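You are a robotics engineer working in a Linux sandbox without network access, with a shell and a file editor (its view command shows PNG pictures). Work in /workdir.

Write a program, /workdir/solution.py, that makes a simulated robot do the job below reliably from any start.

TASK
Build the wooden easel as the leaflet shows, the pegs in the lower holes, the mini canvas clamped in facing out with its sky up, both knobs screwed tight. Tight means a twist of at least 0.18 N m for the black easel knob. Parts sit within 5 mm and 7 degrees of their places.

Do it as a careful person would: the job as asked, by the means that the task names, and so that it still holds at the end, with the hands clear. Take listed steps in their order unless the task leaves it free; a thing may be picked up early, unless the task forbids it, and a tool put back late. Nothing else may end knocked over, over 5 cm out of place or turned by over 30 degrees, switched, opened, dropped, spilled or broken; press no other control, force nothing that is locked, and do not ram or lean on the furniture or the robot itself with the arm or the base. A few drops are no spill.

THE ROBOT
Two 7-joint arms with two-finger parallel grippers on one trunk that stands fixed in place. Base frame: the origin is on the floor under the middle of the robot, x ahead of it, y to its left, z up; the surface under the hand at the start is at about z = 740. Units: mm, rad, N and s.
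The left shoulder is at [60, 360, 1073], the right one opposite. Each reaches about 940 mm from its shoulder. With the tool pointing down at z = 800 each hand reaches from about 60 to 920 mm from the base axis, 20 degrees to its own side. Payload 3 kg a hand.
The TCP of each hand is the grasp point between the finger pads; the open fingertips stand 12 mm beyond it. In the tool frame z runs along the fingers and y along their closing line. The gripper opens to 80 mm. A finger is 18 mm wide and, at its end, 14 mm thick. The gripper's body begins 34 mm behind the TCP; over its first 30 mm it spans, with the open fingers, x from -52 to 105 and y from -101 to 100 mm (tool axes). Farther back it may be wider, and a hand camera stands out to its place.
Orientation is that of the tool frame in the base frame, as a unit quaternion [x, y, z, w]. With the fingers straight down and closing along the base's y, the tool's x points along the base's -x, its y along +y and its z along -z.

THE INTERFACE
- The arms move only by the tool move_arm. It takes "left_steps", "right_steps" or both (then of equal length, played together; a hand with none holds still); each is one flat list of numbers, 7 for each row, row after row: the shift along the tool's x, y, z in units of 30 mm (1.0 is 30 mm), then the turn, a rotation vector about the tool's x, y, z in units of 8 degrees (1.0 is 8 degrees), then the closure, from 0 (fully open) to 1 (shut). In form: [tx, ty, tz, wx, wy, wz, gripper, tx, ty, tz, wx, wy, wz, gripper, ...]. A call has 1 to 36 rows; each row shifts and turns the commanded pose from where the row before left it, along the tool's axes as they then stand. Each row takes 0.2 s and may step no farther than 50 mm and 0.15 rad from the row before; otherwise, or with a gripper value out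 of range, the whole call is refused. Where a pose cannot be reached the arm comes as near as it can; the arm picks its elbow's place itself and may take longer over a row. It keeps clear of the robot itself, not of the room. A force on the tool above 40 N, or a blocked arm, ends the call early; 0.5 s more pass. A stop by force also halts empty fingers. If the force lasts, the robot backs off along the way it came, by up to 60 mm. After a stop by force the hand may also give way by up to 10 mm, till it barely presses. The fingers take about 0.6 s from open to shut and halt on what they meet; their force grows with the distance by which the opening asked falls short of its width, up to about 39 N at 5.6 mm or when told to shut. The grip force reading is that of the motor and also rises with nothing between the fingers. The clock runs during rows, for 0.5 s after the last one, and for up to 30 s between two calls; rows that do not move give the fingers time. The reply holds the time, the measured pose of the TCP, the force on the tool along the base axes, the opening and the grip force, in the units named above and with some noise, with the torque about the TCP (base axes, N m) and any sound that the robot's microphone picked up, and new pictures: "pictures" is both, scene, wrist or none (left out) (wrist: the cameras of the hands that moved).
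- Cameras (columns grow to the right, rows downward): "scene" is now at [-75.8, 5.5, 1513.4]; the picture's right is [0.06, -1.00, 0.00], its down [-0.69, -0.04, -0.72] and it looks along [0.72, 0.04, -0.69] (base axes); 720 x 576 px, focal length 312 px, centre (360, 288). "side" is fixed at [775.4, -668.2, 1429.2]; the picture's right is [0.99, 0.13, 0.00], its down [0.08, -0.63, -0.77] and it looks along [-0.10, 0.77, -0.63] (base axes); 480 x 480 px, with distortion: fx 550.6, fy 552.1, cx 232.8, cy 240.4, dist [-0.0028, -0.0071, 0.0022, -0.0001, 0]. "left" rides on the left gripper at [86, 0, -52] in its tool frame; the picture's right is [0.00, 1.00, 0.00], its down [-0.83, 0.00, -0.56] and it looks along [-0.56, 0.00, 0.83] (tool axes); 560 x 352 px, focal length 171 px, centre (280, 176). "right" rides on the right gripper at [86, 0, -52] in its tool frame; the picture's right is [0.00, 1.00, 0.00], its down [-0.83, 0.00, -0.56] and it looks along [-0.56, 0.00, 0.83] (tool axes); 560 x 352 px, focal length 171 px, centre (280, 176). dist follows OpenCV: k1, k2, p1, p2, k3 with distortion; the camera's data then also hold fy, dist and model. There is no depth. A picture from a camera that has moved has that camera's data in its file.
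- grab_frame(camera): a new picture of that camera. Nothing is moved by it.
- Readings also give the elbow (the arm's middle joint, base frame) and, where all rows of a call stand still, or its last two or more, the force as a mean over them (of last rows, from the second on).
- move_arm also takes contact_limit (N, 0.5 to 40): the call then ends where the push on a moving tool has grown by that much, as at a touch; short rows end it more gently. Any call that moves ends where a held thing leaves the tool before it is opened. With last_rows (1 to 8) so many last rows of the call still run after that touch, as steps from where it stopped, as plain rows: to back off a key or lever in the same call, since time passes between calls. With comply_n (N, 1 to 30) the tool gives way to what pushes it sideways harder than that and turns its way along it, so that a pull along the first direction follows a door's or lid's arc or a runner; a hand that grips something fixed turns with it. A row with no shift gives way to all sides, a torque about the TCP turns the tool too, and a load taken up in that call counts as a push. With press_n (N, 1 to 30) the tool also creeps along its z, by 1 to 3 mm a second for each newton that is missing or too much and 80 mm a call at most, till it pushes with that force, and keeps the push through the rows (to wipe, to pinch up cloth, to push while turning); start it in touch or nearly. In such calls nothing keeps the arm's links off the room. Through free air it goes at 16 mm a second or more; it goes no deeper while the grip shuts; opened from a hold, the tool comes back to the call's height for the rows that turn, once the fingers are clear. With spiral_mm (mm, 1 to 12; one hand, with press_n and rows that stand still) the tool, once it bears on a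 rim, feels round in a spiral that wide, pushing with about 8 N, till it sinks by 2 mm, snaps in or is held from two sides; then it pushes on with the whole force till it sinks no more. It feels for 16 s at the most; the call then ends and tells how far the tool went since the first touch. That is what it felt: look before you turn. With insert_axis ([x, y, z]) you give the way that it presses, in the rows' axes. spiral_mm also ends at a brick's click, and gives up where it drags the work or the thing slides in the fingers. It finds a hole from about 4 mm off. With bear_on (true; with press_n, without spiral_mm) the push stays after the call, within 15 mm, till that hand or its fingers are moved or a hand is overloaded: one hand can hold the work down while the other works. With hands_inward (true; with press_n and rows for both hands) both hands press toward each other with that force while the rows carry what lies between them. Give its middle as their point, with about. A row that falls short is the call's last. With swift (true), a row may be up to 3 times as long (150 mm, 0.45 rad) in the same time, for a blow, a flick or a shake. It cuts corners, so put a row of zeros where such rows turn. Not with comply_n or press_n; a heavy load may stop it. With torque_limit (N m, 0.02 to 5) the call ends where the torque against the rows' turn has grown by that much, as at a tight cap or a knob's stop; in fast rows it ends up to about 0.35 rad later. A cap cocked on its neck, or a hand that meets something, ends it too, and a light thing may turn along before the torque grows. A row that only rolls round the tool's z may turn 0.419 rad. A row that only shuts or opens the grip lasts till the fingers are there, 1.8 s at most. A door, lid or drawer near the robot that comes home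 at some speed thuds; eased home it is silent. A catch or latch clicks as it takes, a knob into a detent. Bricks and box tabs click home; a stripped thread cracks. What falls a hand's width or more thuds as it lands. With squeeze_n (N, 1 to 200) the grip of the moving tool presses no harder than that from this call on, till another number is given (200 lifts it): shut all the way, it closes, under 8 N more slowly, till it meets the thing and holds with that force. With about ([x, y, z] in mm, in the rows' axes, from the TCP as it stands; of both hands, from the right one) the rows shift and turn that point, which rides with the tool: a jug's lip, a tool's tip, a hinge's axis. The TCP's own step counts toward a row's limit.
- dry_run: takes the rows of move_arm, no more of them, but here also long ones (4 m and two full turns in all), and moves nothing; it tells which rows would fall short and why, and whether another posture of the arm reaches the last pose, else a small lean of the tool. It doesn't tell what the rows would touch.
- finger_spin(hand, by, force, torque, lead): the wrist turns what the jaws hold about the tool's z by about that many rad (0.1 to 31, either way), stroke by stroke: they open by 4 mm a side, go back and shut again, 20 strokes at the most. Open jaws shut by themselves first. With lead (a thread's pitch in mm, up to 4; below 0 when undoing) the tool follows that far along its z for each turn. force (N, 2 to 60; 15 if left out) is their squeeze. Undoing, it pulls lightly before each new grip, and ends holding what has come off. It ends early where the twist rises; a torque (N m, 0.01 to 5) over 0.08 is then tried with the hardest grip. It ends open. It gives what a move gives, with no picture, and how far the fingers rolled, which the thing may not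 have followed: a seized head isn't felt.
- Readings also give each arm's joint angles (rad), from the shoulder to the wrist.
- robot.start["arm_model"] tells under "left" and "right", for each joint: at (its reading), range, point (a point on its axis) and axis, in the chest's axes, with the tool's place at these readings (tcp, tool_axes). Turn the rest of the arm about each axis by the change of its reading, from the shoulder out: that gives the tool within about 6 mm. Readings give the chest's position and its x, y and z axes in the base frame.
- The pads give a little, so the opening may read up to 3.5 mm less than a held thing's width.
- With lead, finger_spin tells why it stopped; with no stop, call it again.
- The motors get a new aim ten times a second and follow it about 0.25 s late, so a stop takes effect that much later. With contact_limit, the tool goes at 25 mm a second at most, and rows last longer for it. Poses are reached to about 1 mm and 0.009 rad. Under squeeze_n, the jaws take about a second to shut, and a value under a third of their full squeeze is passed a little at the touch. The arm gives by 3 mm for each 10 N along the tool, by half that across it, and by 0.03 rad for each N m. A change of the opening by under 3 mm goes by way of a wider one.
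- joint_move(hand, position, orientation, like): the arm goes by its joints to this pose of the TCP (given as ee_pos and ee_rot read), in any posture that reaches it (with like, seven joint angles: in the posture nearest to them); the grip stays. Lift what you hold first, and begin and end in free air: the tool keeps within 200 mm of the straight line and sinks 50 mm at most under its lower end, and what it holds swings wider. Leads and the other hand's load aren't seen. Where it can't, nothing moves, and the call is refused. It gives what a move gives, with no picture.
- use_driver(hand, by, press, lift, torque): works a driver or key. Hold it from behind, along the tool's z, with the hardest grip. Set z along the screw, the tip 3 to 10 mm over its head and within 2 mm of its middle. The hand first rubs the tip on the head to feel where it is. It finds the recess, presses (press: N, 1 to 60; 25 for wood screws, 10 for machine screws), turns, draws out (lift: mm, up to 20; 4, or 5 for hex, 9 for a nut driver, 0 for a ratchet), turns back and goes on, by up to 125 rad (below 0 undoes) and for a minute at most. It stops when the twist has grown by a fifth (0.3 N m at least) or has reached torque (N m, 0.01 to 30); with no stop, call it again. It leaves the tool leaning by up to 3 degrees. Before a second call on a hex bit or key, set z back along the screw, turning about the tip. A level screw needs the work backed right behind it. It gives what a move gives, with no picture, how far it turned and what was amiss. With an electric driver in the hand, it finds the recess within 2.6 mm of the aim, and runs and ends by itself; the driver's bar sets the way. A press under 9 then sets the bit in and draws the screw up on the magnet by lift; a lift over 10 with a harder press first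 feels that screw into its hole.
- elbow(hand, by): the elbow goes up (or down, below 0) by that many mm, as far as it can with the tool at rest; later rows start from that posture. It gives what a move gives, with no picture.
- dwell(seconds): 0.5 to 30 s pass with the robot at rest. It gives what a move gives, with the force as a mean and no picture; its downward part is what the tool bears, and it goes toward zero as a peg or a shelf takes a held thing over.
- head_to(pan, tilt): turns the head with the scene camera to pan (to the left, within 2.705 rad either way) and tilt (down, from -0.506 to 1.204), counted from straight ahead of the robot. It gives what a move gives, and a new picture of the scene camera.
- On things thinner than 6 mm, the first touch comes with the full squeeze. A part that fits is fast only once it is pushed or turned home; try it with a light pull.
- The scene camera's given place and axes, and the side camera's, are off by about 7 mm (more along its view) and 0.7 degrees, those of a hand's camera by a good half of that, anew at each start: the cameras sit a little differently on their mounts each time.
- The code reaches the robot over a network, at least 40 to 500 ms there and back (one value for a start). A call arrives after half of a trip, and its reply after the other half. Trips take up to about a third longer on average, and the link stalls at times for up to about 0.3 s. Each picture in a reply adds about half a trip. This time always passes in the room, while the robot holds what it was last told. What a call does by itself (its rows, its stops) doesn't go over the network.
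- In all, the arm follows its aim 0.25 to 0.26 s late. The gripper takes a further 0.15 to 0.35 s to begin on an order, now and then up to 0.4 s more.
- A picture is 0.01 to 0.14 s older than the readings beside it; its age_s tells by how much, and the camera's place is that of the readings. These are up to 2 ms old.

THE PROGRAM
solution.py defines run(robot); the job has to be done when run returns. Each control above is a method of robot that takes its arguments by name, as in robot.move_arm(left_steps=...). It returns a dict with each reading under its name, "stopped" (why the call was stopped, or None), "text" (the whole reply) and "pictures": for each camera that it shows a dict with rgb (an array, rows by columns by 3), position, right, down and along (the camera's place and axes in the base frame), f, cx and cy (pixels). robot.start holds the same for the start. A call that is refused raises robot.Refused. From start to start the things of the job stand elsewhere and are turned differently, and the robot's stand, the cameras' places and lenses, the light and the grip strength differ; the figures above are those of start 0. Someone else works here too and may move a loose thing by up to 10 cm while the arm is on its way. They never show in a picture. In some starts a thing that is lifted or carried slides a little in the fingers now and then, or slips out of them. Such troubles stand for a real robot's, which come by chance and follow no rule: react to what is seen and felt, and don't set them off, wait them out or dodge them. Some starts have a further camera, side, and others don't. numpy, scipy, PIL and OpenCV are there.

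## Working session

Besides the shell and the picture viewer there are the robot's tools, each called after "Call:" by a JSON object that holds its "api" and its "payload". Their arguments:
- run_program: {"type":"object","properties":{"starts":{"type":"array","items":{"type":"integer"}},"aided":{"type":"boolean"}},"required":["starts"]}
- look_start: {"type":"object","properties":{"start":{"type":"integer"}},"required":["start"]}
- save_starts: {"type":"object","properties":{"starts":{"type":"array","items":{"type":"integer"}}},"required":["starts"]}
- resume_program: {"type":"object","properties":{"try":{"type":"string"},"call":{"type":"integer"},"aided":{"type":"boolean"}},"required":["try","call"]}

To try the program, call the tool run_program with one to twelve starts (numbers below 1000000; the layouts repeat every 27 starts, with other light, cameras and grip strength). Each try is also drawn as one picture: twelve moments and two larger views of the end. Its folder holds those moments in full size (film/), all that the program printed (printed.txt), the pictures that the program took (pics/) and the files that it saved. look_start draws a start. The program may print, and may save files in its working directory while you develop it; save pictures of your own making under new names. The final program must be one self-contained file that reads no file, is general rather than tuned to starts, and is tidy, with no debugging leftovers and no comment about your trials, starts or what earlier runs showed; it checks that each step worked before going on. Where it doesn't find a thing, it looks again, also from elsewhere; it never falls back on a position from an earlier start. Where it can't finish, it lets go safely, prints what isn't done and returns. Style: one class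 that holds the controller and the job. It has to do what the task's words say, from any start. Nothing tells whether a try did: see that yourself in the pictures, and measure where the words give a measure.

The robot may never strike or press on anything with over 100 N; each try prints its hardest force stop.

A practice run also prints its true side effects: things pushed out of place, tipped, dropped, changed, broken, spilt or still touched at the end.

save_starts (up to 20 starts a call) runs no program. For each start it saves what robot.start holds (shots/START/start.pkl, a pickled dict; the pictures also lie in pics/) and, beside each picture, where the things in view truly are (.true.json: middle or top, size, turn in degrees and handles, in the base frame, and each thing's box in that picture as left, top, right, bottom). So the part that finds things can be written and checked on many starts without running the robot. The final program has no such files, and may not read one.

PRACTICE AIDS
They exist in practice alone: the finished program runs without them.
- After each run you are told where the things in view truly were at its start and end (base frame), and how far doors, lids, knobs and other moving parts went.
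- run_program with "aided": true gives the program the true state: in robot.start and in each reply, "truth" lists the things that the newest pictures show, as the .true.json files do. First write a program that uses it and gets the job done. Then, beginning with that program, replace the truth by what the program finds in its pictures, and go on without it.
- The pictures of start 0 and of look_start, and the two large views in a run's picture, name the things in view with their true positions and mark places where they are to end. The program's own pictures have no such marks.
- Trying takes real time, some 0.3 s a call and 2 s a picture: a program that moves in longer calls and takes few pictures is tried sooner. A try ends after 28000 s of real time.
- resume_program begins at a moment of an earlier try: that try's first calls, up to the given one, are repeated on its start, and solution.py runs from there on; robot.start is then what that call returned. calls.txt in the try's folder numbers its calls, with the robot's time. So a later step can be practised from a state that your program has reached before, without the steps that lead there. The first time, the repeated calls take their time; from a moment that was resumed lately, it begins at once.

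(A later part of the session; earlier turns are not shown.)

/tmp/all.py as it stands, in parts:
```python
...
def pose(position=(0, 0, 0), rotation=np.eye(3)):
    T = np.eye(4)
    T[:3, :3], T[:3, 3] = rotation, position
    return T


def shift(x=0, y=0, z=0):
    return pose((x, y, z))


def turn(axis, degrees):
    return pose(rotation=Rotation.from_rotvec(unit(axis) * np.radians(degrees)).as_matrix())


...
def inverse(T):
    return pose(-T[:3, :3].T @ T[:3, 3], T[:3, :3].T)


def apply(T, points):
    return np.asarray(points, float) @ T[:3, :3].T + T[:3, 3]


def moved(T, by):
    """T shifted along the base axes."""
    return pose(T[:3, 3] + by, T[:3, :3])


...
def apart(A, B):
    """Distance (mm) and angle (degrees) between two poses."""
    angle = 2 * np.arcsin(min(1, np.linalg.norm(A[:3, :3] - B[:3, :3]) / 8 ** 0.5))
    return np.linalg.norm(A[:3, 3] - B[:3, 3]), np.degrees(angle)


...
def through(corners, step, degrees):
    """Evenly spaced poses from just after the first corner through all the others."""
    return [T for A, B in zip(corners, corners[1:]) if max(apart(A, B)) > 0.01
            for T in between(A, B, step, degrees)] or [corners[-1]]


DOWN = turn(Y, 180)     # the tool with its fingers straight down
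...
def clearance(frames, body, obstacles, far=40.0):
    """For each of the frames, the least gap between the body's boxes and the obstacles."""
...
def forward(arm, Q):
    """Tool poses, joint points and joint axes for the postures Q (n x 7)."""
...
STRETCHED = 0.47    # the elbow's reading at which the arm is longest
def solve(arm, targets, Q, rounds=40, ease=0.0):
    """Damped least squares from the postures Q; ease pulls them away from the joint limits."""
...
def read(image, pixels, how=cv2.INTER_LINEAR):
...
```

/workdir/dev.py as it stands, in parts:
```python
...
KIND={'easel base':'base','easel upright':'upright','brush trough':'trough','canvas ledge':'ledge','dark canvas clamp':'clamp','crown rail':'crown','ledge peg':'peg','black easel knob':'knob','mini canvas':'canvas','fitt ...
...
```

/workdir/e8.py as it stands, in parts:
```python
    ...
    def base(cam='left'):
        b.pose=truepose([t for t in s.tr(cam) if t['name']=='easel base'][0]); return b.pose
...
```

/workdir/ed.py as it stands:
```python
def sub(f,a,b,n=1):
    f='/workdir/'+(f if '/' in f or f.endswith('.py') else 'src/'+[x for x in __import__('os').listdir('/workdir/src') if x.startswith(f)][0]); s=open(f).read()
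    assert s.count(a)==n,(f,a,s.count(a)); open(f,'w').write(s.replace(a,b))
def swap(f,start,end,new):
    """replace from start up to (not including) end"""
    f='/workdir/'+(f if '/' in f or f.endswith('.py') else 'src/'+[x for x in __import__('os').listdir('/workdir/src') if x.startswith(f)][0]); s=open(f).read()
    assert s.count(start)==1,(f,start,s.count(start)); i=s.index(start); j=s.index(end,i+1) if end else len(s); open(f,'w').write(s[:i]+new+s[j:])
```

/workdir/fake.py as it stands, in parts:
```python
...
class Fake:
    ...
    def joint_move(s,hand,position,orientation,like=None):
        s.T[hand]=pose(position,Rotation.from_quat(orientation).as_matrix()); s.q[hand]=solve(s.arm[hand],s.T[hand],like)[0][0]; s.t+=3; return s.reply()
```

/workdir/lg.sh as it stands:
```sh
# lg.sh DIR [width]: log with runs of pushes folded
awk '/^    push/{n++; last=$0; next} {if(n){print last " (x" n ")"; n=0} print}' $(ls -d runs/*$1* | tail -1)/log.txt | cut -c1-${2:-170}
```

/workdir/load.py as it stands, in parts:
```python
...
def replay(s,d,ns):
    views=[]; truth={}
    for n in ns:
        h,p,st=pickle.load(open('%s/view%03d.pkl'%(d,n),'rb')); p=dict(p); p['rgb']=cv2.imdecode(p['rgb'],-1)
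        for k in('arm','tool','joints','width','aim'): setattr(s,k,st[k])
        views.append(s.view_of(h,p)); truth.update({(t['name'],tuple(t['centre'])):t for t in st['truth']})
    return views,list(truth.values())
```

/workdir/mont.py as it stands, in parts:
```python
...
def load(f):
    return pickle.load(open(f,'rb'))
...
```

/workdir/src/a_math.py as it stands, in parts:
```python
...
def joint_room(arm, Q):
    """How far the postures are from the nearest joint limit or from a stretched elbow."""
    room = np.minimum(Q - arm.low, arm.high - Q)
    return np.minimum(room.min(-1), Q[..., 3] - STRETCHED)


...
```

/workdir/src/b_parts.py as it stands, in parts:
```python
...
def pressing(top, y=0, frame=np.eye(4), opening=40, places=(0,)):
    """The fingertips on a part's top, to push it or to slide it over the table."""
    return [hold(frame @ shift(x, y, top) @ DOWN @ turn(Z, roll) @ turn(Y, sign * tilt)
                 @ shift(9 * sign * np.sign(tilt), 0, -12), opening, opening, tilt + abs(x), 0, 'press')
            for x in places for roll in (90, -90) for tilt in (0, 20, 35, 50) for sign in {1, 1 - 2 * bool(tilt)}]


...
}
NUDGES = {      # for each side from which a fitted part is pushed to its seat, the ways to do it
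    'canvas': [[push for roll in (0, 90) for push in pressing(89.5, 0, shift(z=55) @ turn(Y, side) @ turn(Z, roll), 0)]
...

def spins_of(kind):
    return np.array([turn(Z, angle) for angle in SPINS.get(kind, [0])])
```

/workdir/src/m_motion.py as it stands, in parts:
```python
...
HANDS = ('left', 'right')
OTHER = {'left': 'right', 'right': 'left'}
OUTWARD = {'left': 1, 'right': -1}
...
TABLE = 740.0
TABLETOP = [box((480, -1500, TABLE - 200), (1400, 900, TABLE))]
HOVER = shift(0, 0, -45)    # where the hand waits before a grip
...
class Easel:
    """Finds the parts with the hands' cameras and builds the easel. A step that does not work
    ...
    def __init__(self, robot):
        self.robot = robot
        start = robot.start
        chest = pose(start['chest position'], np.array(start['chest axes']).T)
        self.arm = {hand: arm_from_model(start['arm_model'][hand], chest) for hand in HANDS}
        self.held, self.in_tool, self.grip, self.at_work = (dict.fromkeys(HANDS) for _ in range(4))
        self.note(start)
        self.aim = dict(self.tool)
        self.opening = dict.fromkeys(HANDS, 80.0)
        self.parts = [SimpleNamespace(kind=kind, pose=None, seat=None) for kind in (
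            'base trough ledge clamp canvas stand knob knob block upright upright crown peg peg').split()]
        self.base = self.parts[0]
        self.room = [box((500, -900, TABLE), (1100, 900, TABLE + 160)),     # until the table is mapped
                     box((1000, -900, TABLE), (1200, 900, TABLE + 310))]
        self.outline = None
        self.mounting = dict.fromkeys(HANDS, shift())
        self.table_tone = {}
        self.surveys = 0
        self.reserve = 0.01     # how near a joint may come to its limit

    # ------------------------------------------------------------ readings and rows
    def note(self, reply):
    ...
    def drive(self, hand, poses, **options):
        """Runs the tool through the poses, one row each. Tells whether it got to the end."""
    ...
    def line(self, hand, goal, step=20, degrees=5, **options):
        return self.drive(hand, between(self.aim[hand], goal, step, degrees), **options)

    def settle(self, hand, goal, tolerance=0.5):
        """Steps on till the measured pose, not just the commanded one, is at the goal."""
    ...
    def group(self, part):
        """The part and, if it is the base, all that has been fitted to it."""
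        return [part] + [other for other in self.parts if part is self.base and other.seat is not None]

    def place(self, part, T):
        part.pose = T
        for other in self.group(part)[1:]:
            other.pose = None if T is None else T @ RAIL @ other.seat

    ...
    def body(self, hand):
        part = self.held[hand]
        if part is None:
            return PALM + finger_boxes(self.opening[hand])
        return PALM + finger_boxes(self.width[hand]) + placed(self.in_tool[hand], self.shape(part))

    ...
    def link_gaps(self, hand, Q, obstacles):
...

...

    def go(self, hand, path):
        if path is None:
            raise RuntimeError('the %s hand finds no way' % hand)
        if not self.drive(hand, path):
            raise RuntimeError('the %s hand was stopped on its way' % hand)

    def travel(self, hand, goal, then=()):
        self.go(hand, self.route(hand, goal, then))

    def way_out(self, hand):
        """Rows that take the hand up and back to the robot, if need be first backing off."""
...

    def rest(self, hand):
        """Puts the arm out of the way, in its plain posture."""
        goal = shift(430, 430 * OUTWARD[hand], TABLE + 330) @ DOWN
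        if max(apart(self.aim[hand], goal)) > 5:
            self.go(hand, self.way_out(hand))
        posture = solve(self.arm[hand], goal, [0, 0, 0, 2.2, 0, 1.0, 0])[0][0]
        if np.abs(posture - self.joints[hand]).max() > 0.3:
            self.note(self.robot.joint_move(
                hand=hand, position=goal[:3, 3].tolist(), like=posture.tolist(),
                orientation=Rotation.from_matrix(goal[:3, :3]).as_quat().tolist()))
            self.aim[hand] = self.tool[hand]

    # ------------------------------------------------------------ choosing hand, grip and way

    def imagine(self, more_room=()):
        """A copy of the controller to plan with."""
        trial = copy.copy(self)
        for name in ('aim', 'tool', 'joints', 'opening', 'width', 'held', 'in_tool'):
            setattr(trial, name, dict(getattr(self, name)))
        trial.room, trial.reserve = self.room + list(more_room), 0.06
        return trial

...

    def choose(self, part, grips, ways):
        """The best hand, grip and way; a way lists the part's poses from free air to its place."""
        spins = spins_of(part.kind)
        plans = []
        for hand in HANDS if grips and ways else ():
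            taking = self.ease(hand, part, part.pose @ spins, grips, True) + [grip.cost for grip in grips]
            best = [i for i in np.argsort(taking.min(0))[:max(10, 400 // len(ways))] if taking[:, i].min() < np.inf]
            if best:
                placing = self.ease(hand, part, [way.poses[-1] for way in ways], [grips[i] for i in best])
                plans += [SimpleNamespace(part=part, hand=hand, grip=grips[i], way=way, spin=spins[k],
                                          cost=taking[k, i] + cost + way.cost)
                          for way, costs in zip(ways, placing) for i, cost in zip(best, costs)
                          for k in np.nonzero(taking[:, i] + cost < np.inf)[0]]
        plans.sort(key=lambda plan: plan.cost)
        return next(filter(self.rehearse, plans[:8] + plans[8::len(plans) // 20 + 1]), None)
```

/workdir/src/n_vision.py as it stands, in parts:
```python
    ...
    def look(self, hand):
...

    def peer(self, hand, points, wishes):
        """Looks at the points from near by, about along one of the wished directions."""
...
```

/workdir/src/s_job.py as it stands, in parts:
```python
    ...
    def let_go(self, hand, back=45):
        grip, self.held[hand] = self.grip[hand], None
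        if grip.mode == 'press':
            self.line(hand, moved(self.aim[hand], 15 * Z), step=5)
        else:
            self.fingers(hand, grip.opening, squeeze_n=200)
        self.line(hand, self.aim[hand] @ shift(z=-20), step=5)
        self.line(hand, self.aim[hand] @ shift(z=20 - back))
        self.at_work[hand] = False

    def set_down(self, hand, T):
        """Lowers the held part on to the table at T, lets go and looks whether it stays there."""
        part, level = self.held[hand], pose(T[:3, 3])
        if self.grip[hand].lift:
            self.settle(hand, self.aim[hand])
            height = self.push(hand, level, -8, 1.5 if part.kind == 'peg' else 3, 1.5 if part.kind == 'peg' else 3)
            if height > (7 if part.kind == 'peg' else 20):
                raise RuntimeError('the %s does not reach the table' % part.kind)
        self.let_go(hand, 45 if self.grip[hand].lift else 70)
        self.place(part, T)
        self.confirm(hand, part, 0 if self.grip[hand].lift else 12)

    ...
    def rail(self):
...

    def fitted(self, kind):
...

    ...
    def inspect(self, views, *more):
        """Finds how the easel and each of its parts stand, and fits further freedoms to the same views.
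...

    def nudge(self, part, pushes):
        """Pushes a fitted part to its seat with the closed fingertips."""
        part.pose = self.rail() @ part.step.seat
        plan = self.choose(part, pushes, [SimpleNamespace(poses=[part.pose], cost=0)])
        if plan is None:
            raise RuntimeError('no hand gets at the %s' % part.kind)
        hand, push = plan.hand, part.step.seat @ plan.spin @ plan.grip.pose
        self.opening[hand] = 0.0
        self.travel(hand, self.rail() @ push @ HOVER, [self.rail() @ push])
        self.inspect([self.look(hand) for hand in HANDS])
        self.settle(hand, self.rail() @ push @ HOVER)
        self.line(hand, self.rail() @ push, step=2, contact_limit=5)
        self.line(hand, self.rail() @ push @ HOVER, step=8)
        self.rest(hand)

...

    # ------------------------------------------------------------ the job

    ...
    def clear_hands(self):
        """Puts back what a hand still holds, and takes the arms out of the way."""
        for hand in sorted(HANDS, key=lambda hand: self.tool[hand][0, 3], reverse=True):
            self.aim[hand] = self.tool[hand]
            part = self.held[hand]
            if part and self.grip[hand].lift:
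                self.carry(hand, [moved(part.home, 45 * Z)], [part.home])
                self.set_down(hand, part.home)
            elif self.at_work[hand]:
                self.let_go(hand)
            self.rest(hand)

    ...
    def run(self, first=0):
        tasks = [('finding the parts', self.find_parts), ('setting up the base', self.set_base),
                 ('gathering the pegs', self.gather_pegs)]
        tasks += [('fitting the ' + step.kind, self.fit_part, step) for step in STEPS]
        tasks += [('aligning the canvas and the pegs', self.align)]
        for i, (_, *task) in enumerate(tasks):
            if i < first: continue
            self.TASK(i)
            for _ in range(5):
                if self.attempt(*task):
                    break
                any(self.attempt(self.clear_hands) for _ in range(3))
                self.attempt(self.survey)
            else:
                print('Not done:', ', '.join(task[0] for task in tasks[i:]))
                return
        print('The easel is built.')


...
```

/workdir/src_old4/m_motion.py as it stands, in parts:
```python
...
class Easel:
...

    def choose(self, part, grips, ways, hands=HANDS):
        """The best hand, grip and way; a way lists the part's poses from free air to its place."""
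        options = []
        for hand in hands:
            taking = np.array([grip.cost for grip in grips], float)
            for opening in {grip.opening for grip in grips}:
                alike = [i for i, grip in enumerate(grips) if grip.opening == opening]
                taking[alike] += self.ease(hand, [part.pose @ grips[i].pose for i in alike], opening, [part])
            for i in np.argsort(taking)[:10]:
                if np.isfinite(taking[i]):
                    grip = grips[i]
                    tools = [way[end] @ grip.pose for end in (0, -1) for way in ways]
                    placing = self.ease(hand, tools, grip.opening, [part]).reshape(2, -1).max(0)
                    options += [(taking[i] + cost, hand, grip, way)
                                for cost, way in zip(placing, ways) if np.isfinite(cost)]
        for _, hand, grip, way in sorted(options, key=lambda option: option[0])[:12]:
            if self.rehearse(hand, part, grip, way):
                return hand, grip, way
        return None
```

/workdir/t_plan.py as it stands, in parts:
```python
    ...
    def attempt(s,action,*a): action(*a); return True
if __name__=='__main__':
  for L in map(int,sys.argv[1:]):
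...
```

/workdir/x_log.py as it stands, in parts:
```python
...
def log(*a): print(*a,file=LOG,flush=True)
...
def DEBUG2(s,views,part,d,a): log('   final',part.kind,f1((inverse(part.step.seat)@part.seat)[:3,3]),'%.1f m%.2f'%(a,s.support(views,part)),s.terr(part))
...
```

```bash
cd /workdir && export OMP_NUM_THREADS=1 && cat > t_drops.py <<'E'
exec(open('load.py').read())
def sets(d): return [tuple(map(int,l.split()[1:])) for l in open(d+'/log.txt') if l.startswith('SET')]
def load_set(d,a,b):
    h,p,st=pickle.load(open('%s/view%03d.pkl'%(d,b),'rb')); s=Easel.__new__(Easel); s.__dict__=st; s.base=s.parts[0]
    views,truth=replay(s,d,range(a,b+1)); return s,views,truth
if __name__=='__main__':
  for r in (137,138,139,140,141,145):
    d='runs/038_start%d'%r; print('==',r,sets(d))
    D=[l.split() for l in open(d+'/log.txt') if l.startswith('DROP')]
    a,b=sets(d)[-1]; T={}
    for n in range(a,b+1): T.update({(t['name'],tuple(t['centre'])):t for t in pickle.load(open('%s/view%03d.pkl'%(d,n),'rb'))[2]['truth']})
    for l in D:
        p=np.array(l[4].split('|')[0].split(','),float); c=sorted([t for t in T.values() if KIND.get(t['name'])==l[1]],key=lambda t:np.linalg.norm(p[:2]-t['centre'][:2]))
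        print('  ',l[1],l[2]+'/'+l[3],p.round(),'->',*['%s t%s'%(np.array(t['centre'],int).tolist(),t['tilt']) for t in c])
E
python t_drops.py
```

```text
== 137 [(32, 43), (50, 61), (68, 79)]
   peg 29/30 [601. -99. 852.] -> [696, -353, 7] t90 [706, -414, 747] t90
   knob 17/36 [ 631. -274. 1039.] -> [614, -312, 782] t0 [769, -177, 750] t180
   canvas 5/13 [ 756. -206.  878.] -> [681, -198, 775] t64
   upright 8/28 [546. 537. 942.] -> [676, 518, 748] t90 [679, 473, 759] t96
   peg 2/63 [ 716. -401.  840.] -> [706, -414, 747] t90 [696, -353, 7] t90
   knob 0/49 [ 613. -313.  816.] -> [614, -312, 782] t0 [769, -177, 750] t180
   ledge 7/20 [696. 218. 965.] -> [697, 217, 751] t0
   clamp 10/21 [ 773.  218. 1032.] -> [747, 184, 760] t21
== 138 [(77, 87), (92, 102)]
   peg 31/31 [602. -69. 832.] -> [533, -69, 765] t90 [547, -207, 764] t0
   ledge 10/24 [ 700.  287. 1055.] -> [704, 288, 751] t0
   knob 18/23 [ 653. -152. 1078.] -> [676, 20, 771] t90 [616, -325, 784] t19
   canvas 3/24 [ 698. -317.  865.] -> [655, -369, 783] t77
   peg 0/39 [ 548. -210.  785.] -> [547, -207, 764] t0 [533, -69, 765] t90
   clamp 3/25 [782. 261. 852.] -> [762, 266, 751] t0
== 139 [(30, 41), (48, 59), (64, 75)]
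   upright 27/31 [616.  -0. 855.] -> [730, -202, 748] t90 [675, 521, 748] t90
   peg 14/30 [ 680. -147.  852.] -> [773, -155, 747] t90 [570, -381, 764] t0
   knob 0/30 [ 676. -361.  817.] -> [676, -364, 782] t0 [648, -324, 782] t0
   canvas 16/17 [620. -32. 879.] -> [735, -35, 760] t101
   upright 4/25 [547. 519. 899.] -> [675, 521, 748] t90 [730, -202, 748] t90
   peg 0/20 [ 568. -379.  785.] -> [570, -381, 764] t0 [773, -155, 747] t90
   knob 5/40 [ 650. -324.  954.] -> [648, -324, 782] t0 [676, -364, 782] t0
   ledge 8/21 [701. 295. 991.] -> [706, 295, 751] t0
   clamp 0/21 [796. 284. 785.] -> [803, 285, 751] t0
== 140 [(50, 60), (65, 76)]
   peg 22/44 [ 547. -283.  847.] -> [433, -300, 7] t90 [589, -106, 765] t90
   ledge 22/24 [ 657.  -11. 1079.] -> [617, -10, 823] t9
   knob 0/30 [ 651. -359.  817.] -> [652, -359, 782] t0 [588, -344, 750] t0
   canvas 8/23 [ 678. -287.  976.] -> [743, -226, 781] t84
   peg 19/31 [ 570. -134.  860.] -> [589, -106, 765] t90 [433, -300, 7] t90
   clamp 14/25 [ 748.  222. 1072.] -> [743, 164, 751] t0
   knob 3/51 [ 608. -316.  888.] -> [588, -344, 750] t0 [652, -359, 782] t0
== 141 [(32, 43), (49, 60), (66, 77)]
   upright 7/31 [545. 556. 950.] -> [674, 525, 748] t90 [671, 505, 748] t90
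   peg 30/43 [ 592. -201.  858.] -> [657, -285, 7] t90 [664, -319, 747] t90
   knob 18/19 [ 668. -101. 1040.] -> [652, 18, 768] t180 [688, -373, 750] t180
   canvas 8/16 [ 723. -193.  876.] -> [828, -188, 769] t97
   knob 11/26 [ 633. -279. 1036.] -> [688, -373, 750] t180 [652, 18, 768] t180
   trough 34/36 [ 651.   16. 1041.] -> [718, -24, 757] t18
   ledge 0/21 [707. 282. 787.] -> [708, 283, 751] t0
   crown 19/23 [ 678.   95. 1039.] -> [656, 79, 771] t166
== 145 [(42, 53), (60, 71), (78, 89)]
   upright 28/31 [621. -35. 856.] -> [767, -126, 758] t95 [672, 520, 748] t90
   peg 0/30 [ 612. -250.  786.] -> [609, -250, 764] t0 [570, -51, 765] t90
   knob 28/32 [ 641. -115. 1038.] -> [745, -255, 750] t0 [619, -372, 753] t90
   canvas 14/16 [636. -55. 879.] -> [726, -20, 770] t100
   upright 5/25 [542. 520. 928.] -> [672, 520, 748] t90 [767, -126, 758] t95
   peg 13/22 [639. -49. 854.] -> [570, -51, 765] t90 [609, -250, 764] t0
   knob 2/26 [ 637. -361.  860.] -> [619, -372, 753] t90 [745, -255, 750] t0
   trough 6/22 [581. 307. 942.] -> [583, 308, 747] t0
   ledge 0/21 [677. 281. 785.] -> [676, 283, 751] t0
   clamp 0/21 [765. 299. 785.] -> [764, 300, 751] t0
   crown 0/22 [858. 280. 785.] -> [832, 282, 746] t0
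```

```bash
cd /workdir && export OMP_NUM_THREADS=1 OPENBLAS_NUM_THREADS=1
python - <<'E'
from ed import *
sub('a_','''    return np.minimum(room.min(-1), Q[..., 3] - STRETCHED)
''','''    return np.minimum(room.min(-1), Q[..., 3] - STRETCHED - 0.22)
''')
swap('m_',"    def go(self","    def travel",'''    def go(self, hand, path):
        """Drives a planned path; the last rows make up for the drift on the way."""
        if path is None:
            raise RuntimeError('the %s hand finds no way' % hand)
        for rows in filter(None, (path[:-3], path[-3:])):
            if not self.drive(hand, through([self.aim[hand], *rows], 48, 8.4)):
                raise RuntimeError('the %s hand was stopped on its way' % hand)
            self.aim[hand] = self.tool[hand]

''')
swap('m_',"    def rest(self","    # ---",'''    def rest(self, hand):
        """Puts the arm out of the way, in its plain posture."""
        arm, goal = self.arm[hand], shift(430, 430 * OUTWARD[hand], TABLE + 330) @ DOWN
        posture = solve(arm, goal, [0, 0, 0, 2.2, 0, 1.0, 0])[0][0]
        if max(apart(self.aim[hand], goal)) > 8:
            path = self.way_out(hand)
            if path:
                self.go(hand, path)
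            else:
                self.line(hand, moved(self.aim[hand], (-30, 0, 70)), contact_limit=8)
                swing, obstacles = np.linspace(self.joints[hand], posture, 40), self.obstacles(hand)
                if (clearance(forward(arm, swing)[0], self.body(hand), obstacles + TABLETOP).min() < 10
                        or self.link_gaps(hand, swing, obstacles).min() < -10):
                    raise RuntimeError('the %s hand cannot get clear' % hand)
        if np.abs(posture - self.joints[hand]).max() > 0.3:
            self.note(self.robot.joint_move(
                hand=hand, position=goal[:3, 3].tolist(), like=posture.tolist(),
                orientation=Rotation.from_matrix(goal[:3, :3]).as_quat().tolist()))
            self.aim[hand] = self.tool[hand]

''')
sub('m_',"def choose(self, part, grips, ways):","def choose(self, part, grips, ways, hands=HANDS):")
sub('m_',"for hand in HANDS if grips and ways else ():","for hand in hands if grips and ways else ():")
swap('b_',"NUDGES = {","def spins_of",'''PUSHES = {      # ways to push on fitted parts with the closed fingertips
    **{side: [push for roll in (0, 90) for push in pressing(89.5, 0, shift(z=55) @ turn(Y, angle) @ turn(Z, roll), 0)]
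       for side, angle in (('one side', 90), ('other side', -90))},
    'head': pressing(48, -5, opening=0),
    'top': [push for roll in (0, 90) for push in pressing(12, 0, turn(Z, roll), 0)],
}


''')
swap('s_',"    def nudge(self","    # ------------------------------------------------------------ the job",'''    def approach(self, part, pushes, hands=HANDS):
        """Brings closed fingertips before a fitted part. Tells the hand, and its pose with the part at its seat."""
        part.pose = self.rail() @ part.step.seat
        plan = self.choose(part, pushes, [SimpleNamespace(poses=[part.pose], cost=0)], hands)
        if plan is None:
            raise RuntimeError('no hand gets at the %s' % part.kind)
        hand, push = plan.hand, part.step.seat @ plan.spin @ plan.grip.pose
        self.opening[hand] = 0.0
        self.travel(hand, self.rail() @ push @ HOVER, [self.rail() @ push])
        self.inspect([self.look(each) for each in HANDS])
        self.settle(hand, self.rail() @ push @ HOVER)
        self.at_work[hand] = True
        return hand, self.rail() @ push

    def withdraw(self, hand):
        self.line(hand, self.aim[hand] @ shift(z=-20), step=5)
        self.line(hand, self.aim[hand] @ shift(z=-25))
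        self.at_work[hand] = False

    def centre_canvas(self):
        """Pushes the canvas to the middle from both sides."""
        for side in ('one side', 'other side'):
            hand, at = self.approach(self.fitted('canvas')[0], PUSHES[side])
            self.line(hand, at, step=2, contact_limit=5)
            short = apart(self.tool[hand], at)[0]
            self.withdraw(hand)
            self.rest(hand)
            if short > 4:
                raise RuntimeError('the canvas does not slide to the middle')

    def press_pegs(self):
        """Pushes home the pegs, which creep out while a knob is turned. One hand holds the easel down."""
        self.holder = OTHER[self.holder]
        holder, at = self.approach(self.fitted('crown')[0], PUSHES['top'], [self.holder])
        self.line(holder, at @ shift(z=-10))
        if self.line(holder, at @ shift(z=8), step=1.5, contact_limit=2):
            raise RuntimeError('the fingers do not feel the crown')
        self.drive(holder, [self.aim[holder]] * 6, press_n=15, bear_on=True)
        self.aim[holder] = self.tool[holder]
        for peg in self.fitted('peg'):
            hand, at = self.approach(peg, PUSHES['head'], [OTHER[holder]])
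            self.line(hand, at @ shift(z=-18))
            self.line(hand, at @ shift(z=7), step=1.5, contact_limit=14)
            short = -(inverse(at) @ self.tool[hand])[2, 3]
            self.withdraw(hand)
            if short > 4.5:
                raise RuntimeError('a peg does not go home')
        self.rest(hand)
        self.withdraw(holder)
        self.rest(holder)
        self.holder = OTHER[holder]

    def look_over(self):
        """Looks from both sides whether every part sits in its place."""
        middle = [apply(peg.pose, 47 * Z) for peg in self.fitted('peg')] + [apply(self.rail(), (0, -30, 150))]
        sights = [self.peer(hand, middle, [self.base.pose[:3, :3] @ (0.7 * OUTWARD[hand], 1, -0.2)]) for hand in HANDS]
        self.inspect(sights)
        for part in self.group(self.base)[1:]:
            distance, angle = apart(part.seat, part.step.seat)
            DEBUG2(self, sights, part, distance, angle)
            if distance > 7 or angle > 7:
                raise RuntimeError('the %s does not sit in its place' % part.kind)

''')
sub('m_',"        self.surveys = 0\n","        self.surveys = 0\n        self.holder = 'right'   # the hand that did not hold the easel down last\n")
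swap('s_',"        self.line(hand, self.aim[hand] @ shift(z=-20), step=5)\n        self.line(hand, self.aim[hand] @ shift(z=20 - back))","    def set_down",'''        self.withdraw(hand, back)

    def withdraw(self, hand, back=45):
        self.line(hand, self.aim[hand] @ shift(z=-20), step=5)
        self.line(hand, self.aim[hand] @ shift(z=20 - back))
        self.at_work[hand] = False

''')
sub('s_','''    def withdraw(self, hand):
        self.line(hand, self.aim[hand] @ shift(z=-20), step=5)
        self.line(hand, self.aim[hand] @ shift(z=-25))
        self.at_work[hand] = False

''','')
sub('s_','''        self.at_work[hand] = True
        return hand, self''','''        self.at_work[hand], self.grip[hand] = True, None
        return hand, self''')
sub('s_','''            elif self.at_work[hand]:
                self.let_go(hand)
''','''            elif self.at_work[hand]:
                (self.let_go if self.grip[hand] else self.withdraw)(hand)
''')
sub('s_','''        tasks += [('aligning the canvas and the pegs', self.align)]
''','''        tasks.insert(-1, ('pushing the pegs home', self.press_pegs))
        tasks += [('pushing the pegs home', self.press_pegs), ('centring the canvas', self.centre_canvas),
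                  ('the last look', self.look_over)]
''')
E
grep -n "def press_pegs" -A3 src/s_job.py | head -5
```

```text
468:    def press_pegs(self):
469-        """Pushes home the pegs, which creep out while a knob is turned. One hand holds the easel down."""
470-        self.holder = OTHER[self.holder]
471-        holder, at = self.approach(self.fitted('crown')[0], PUSHES['top'], [self.holder])
```

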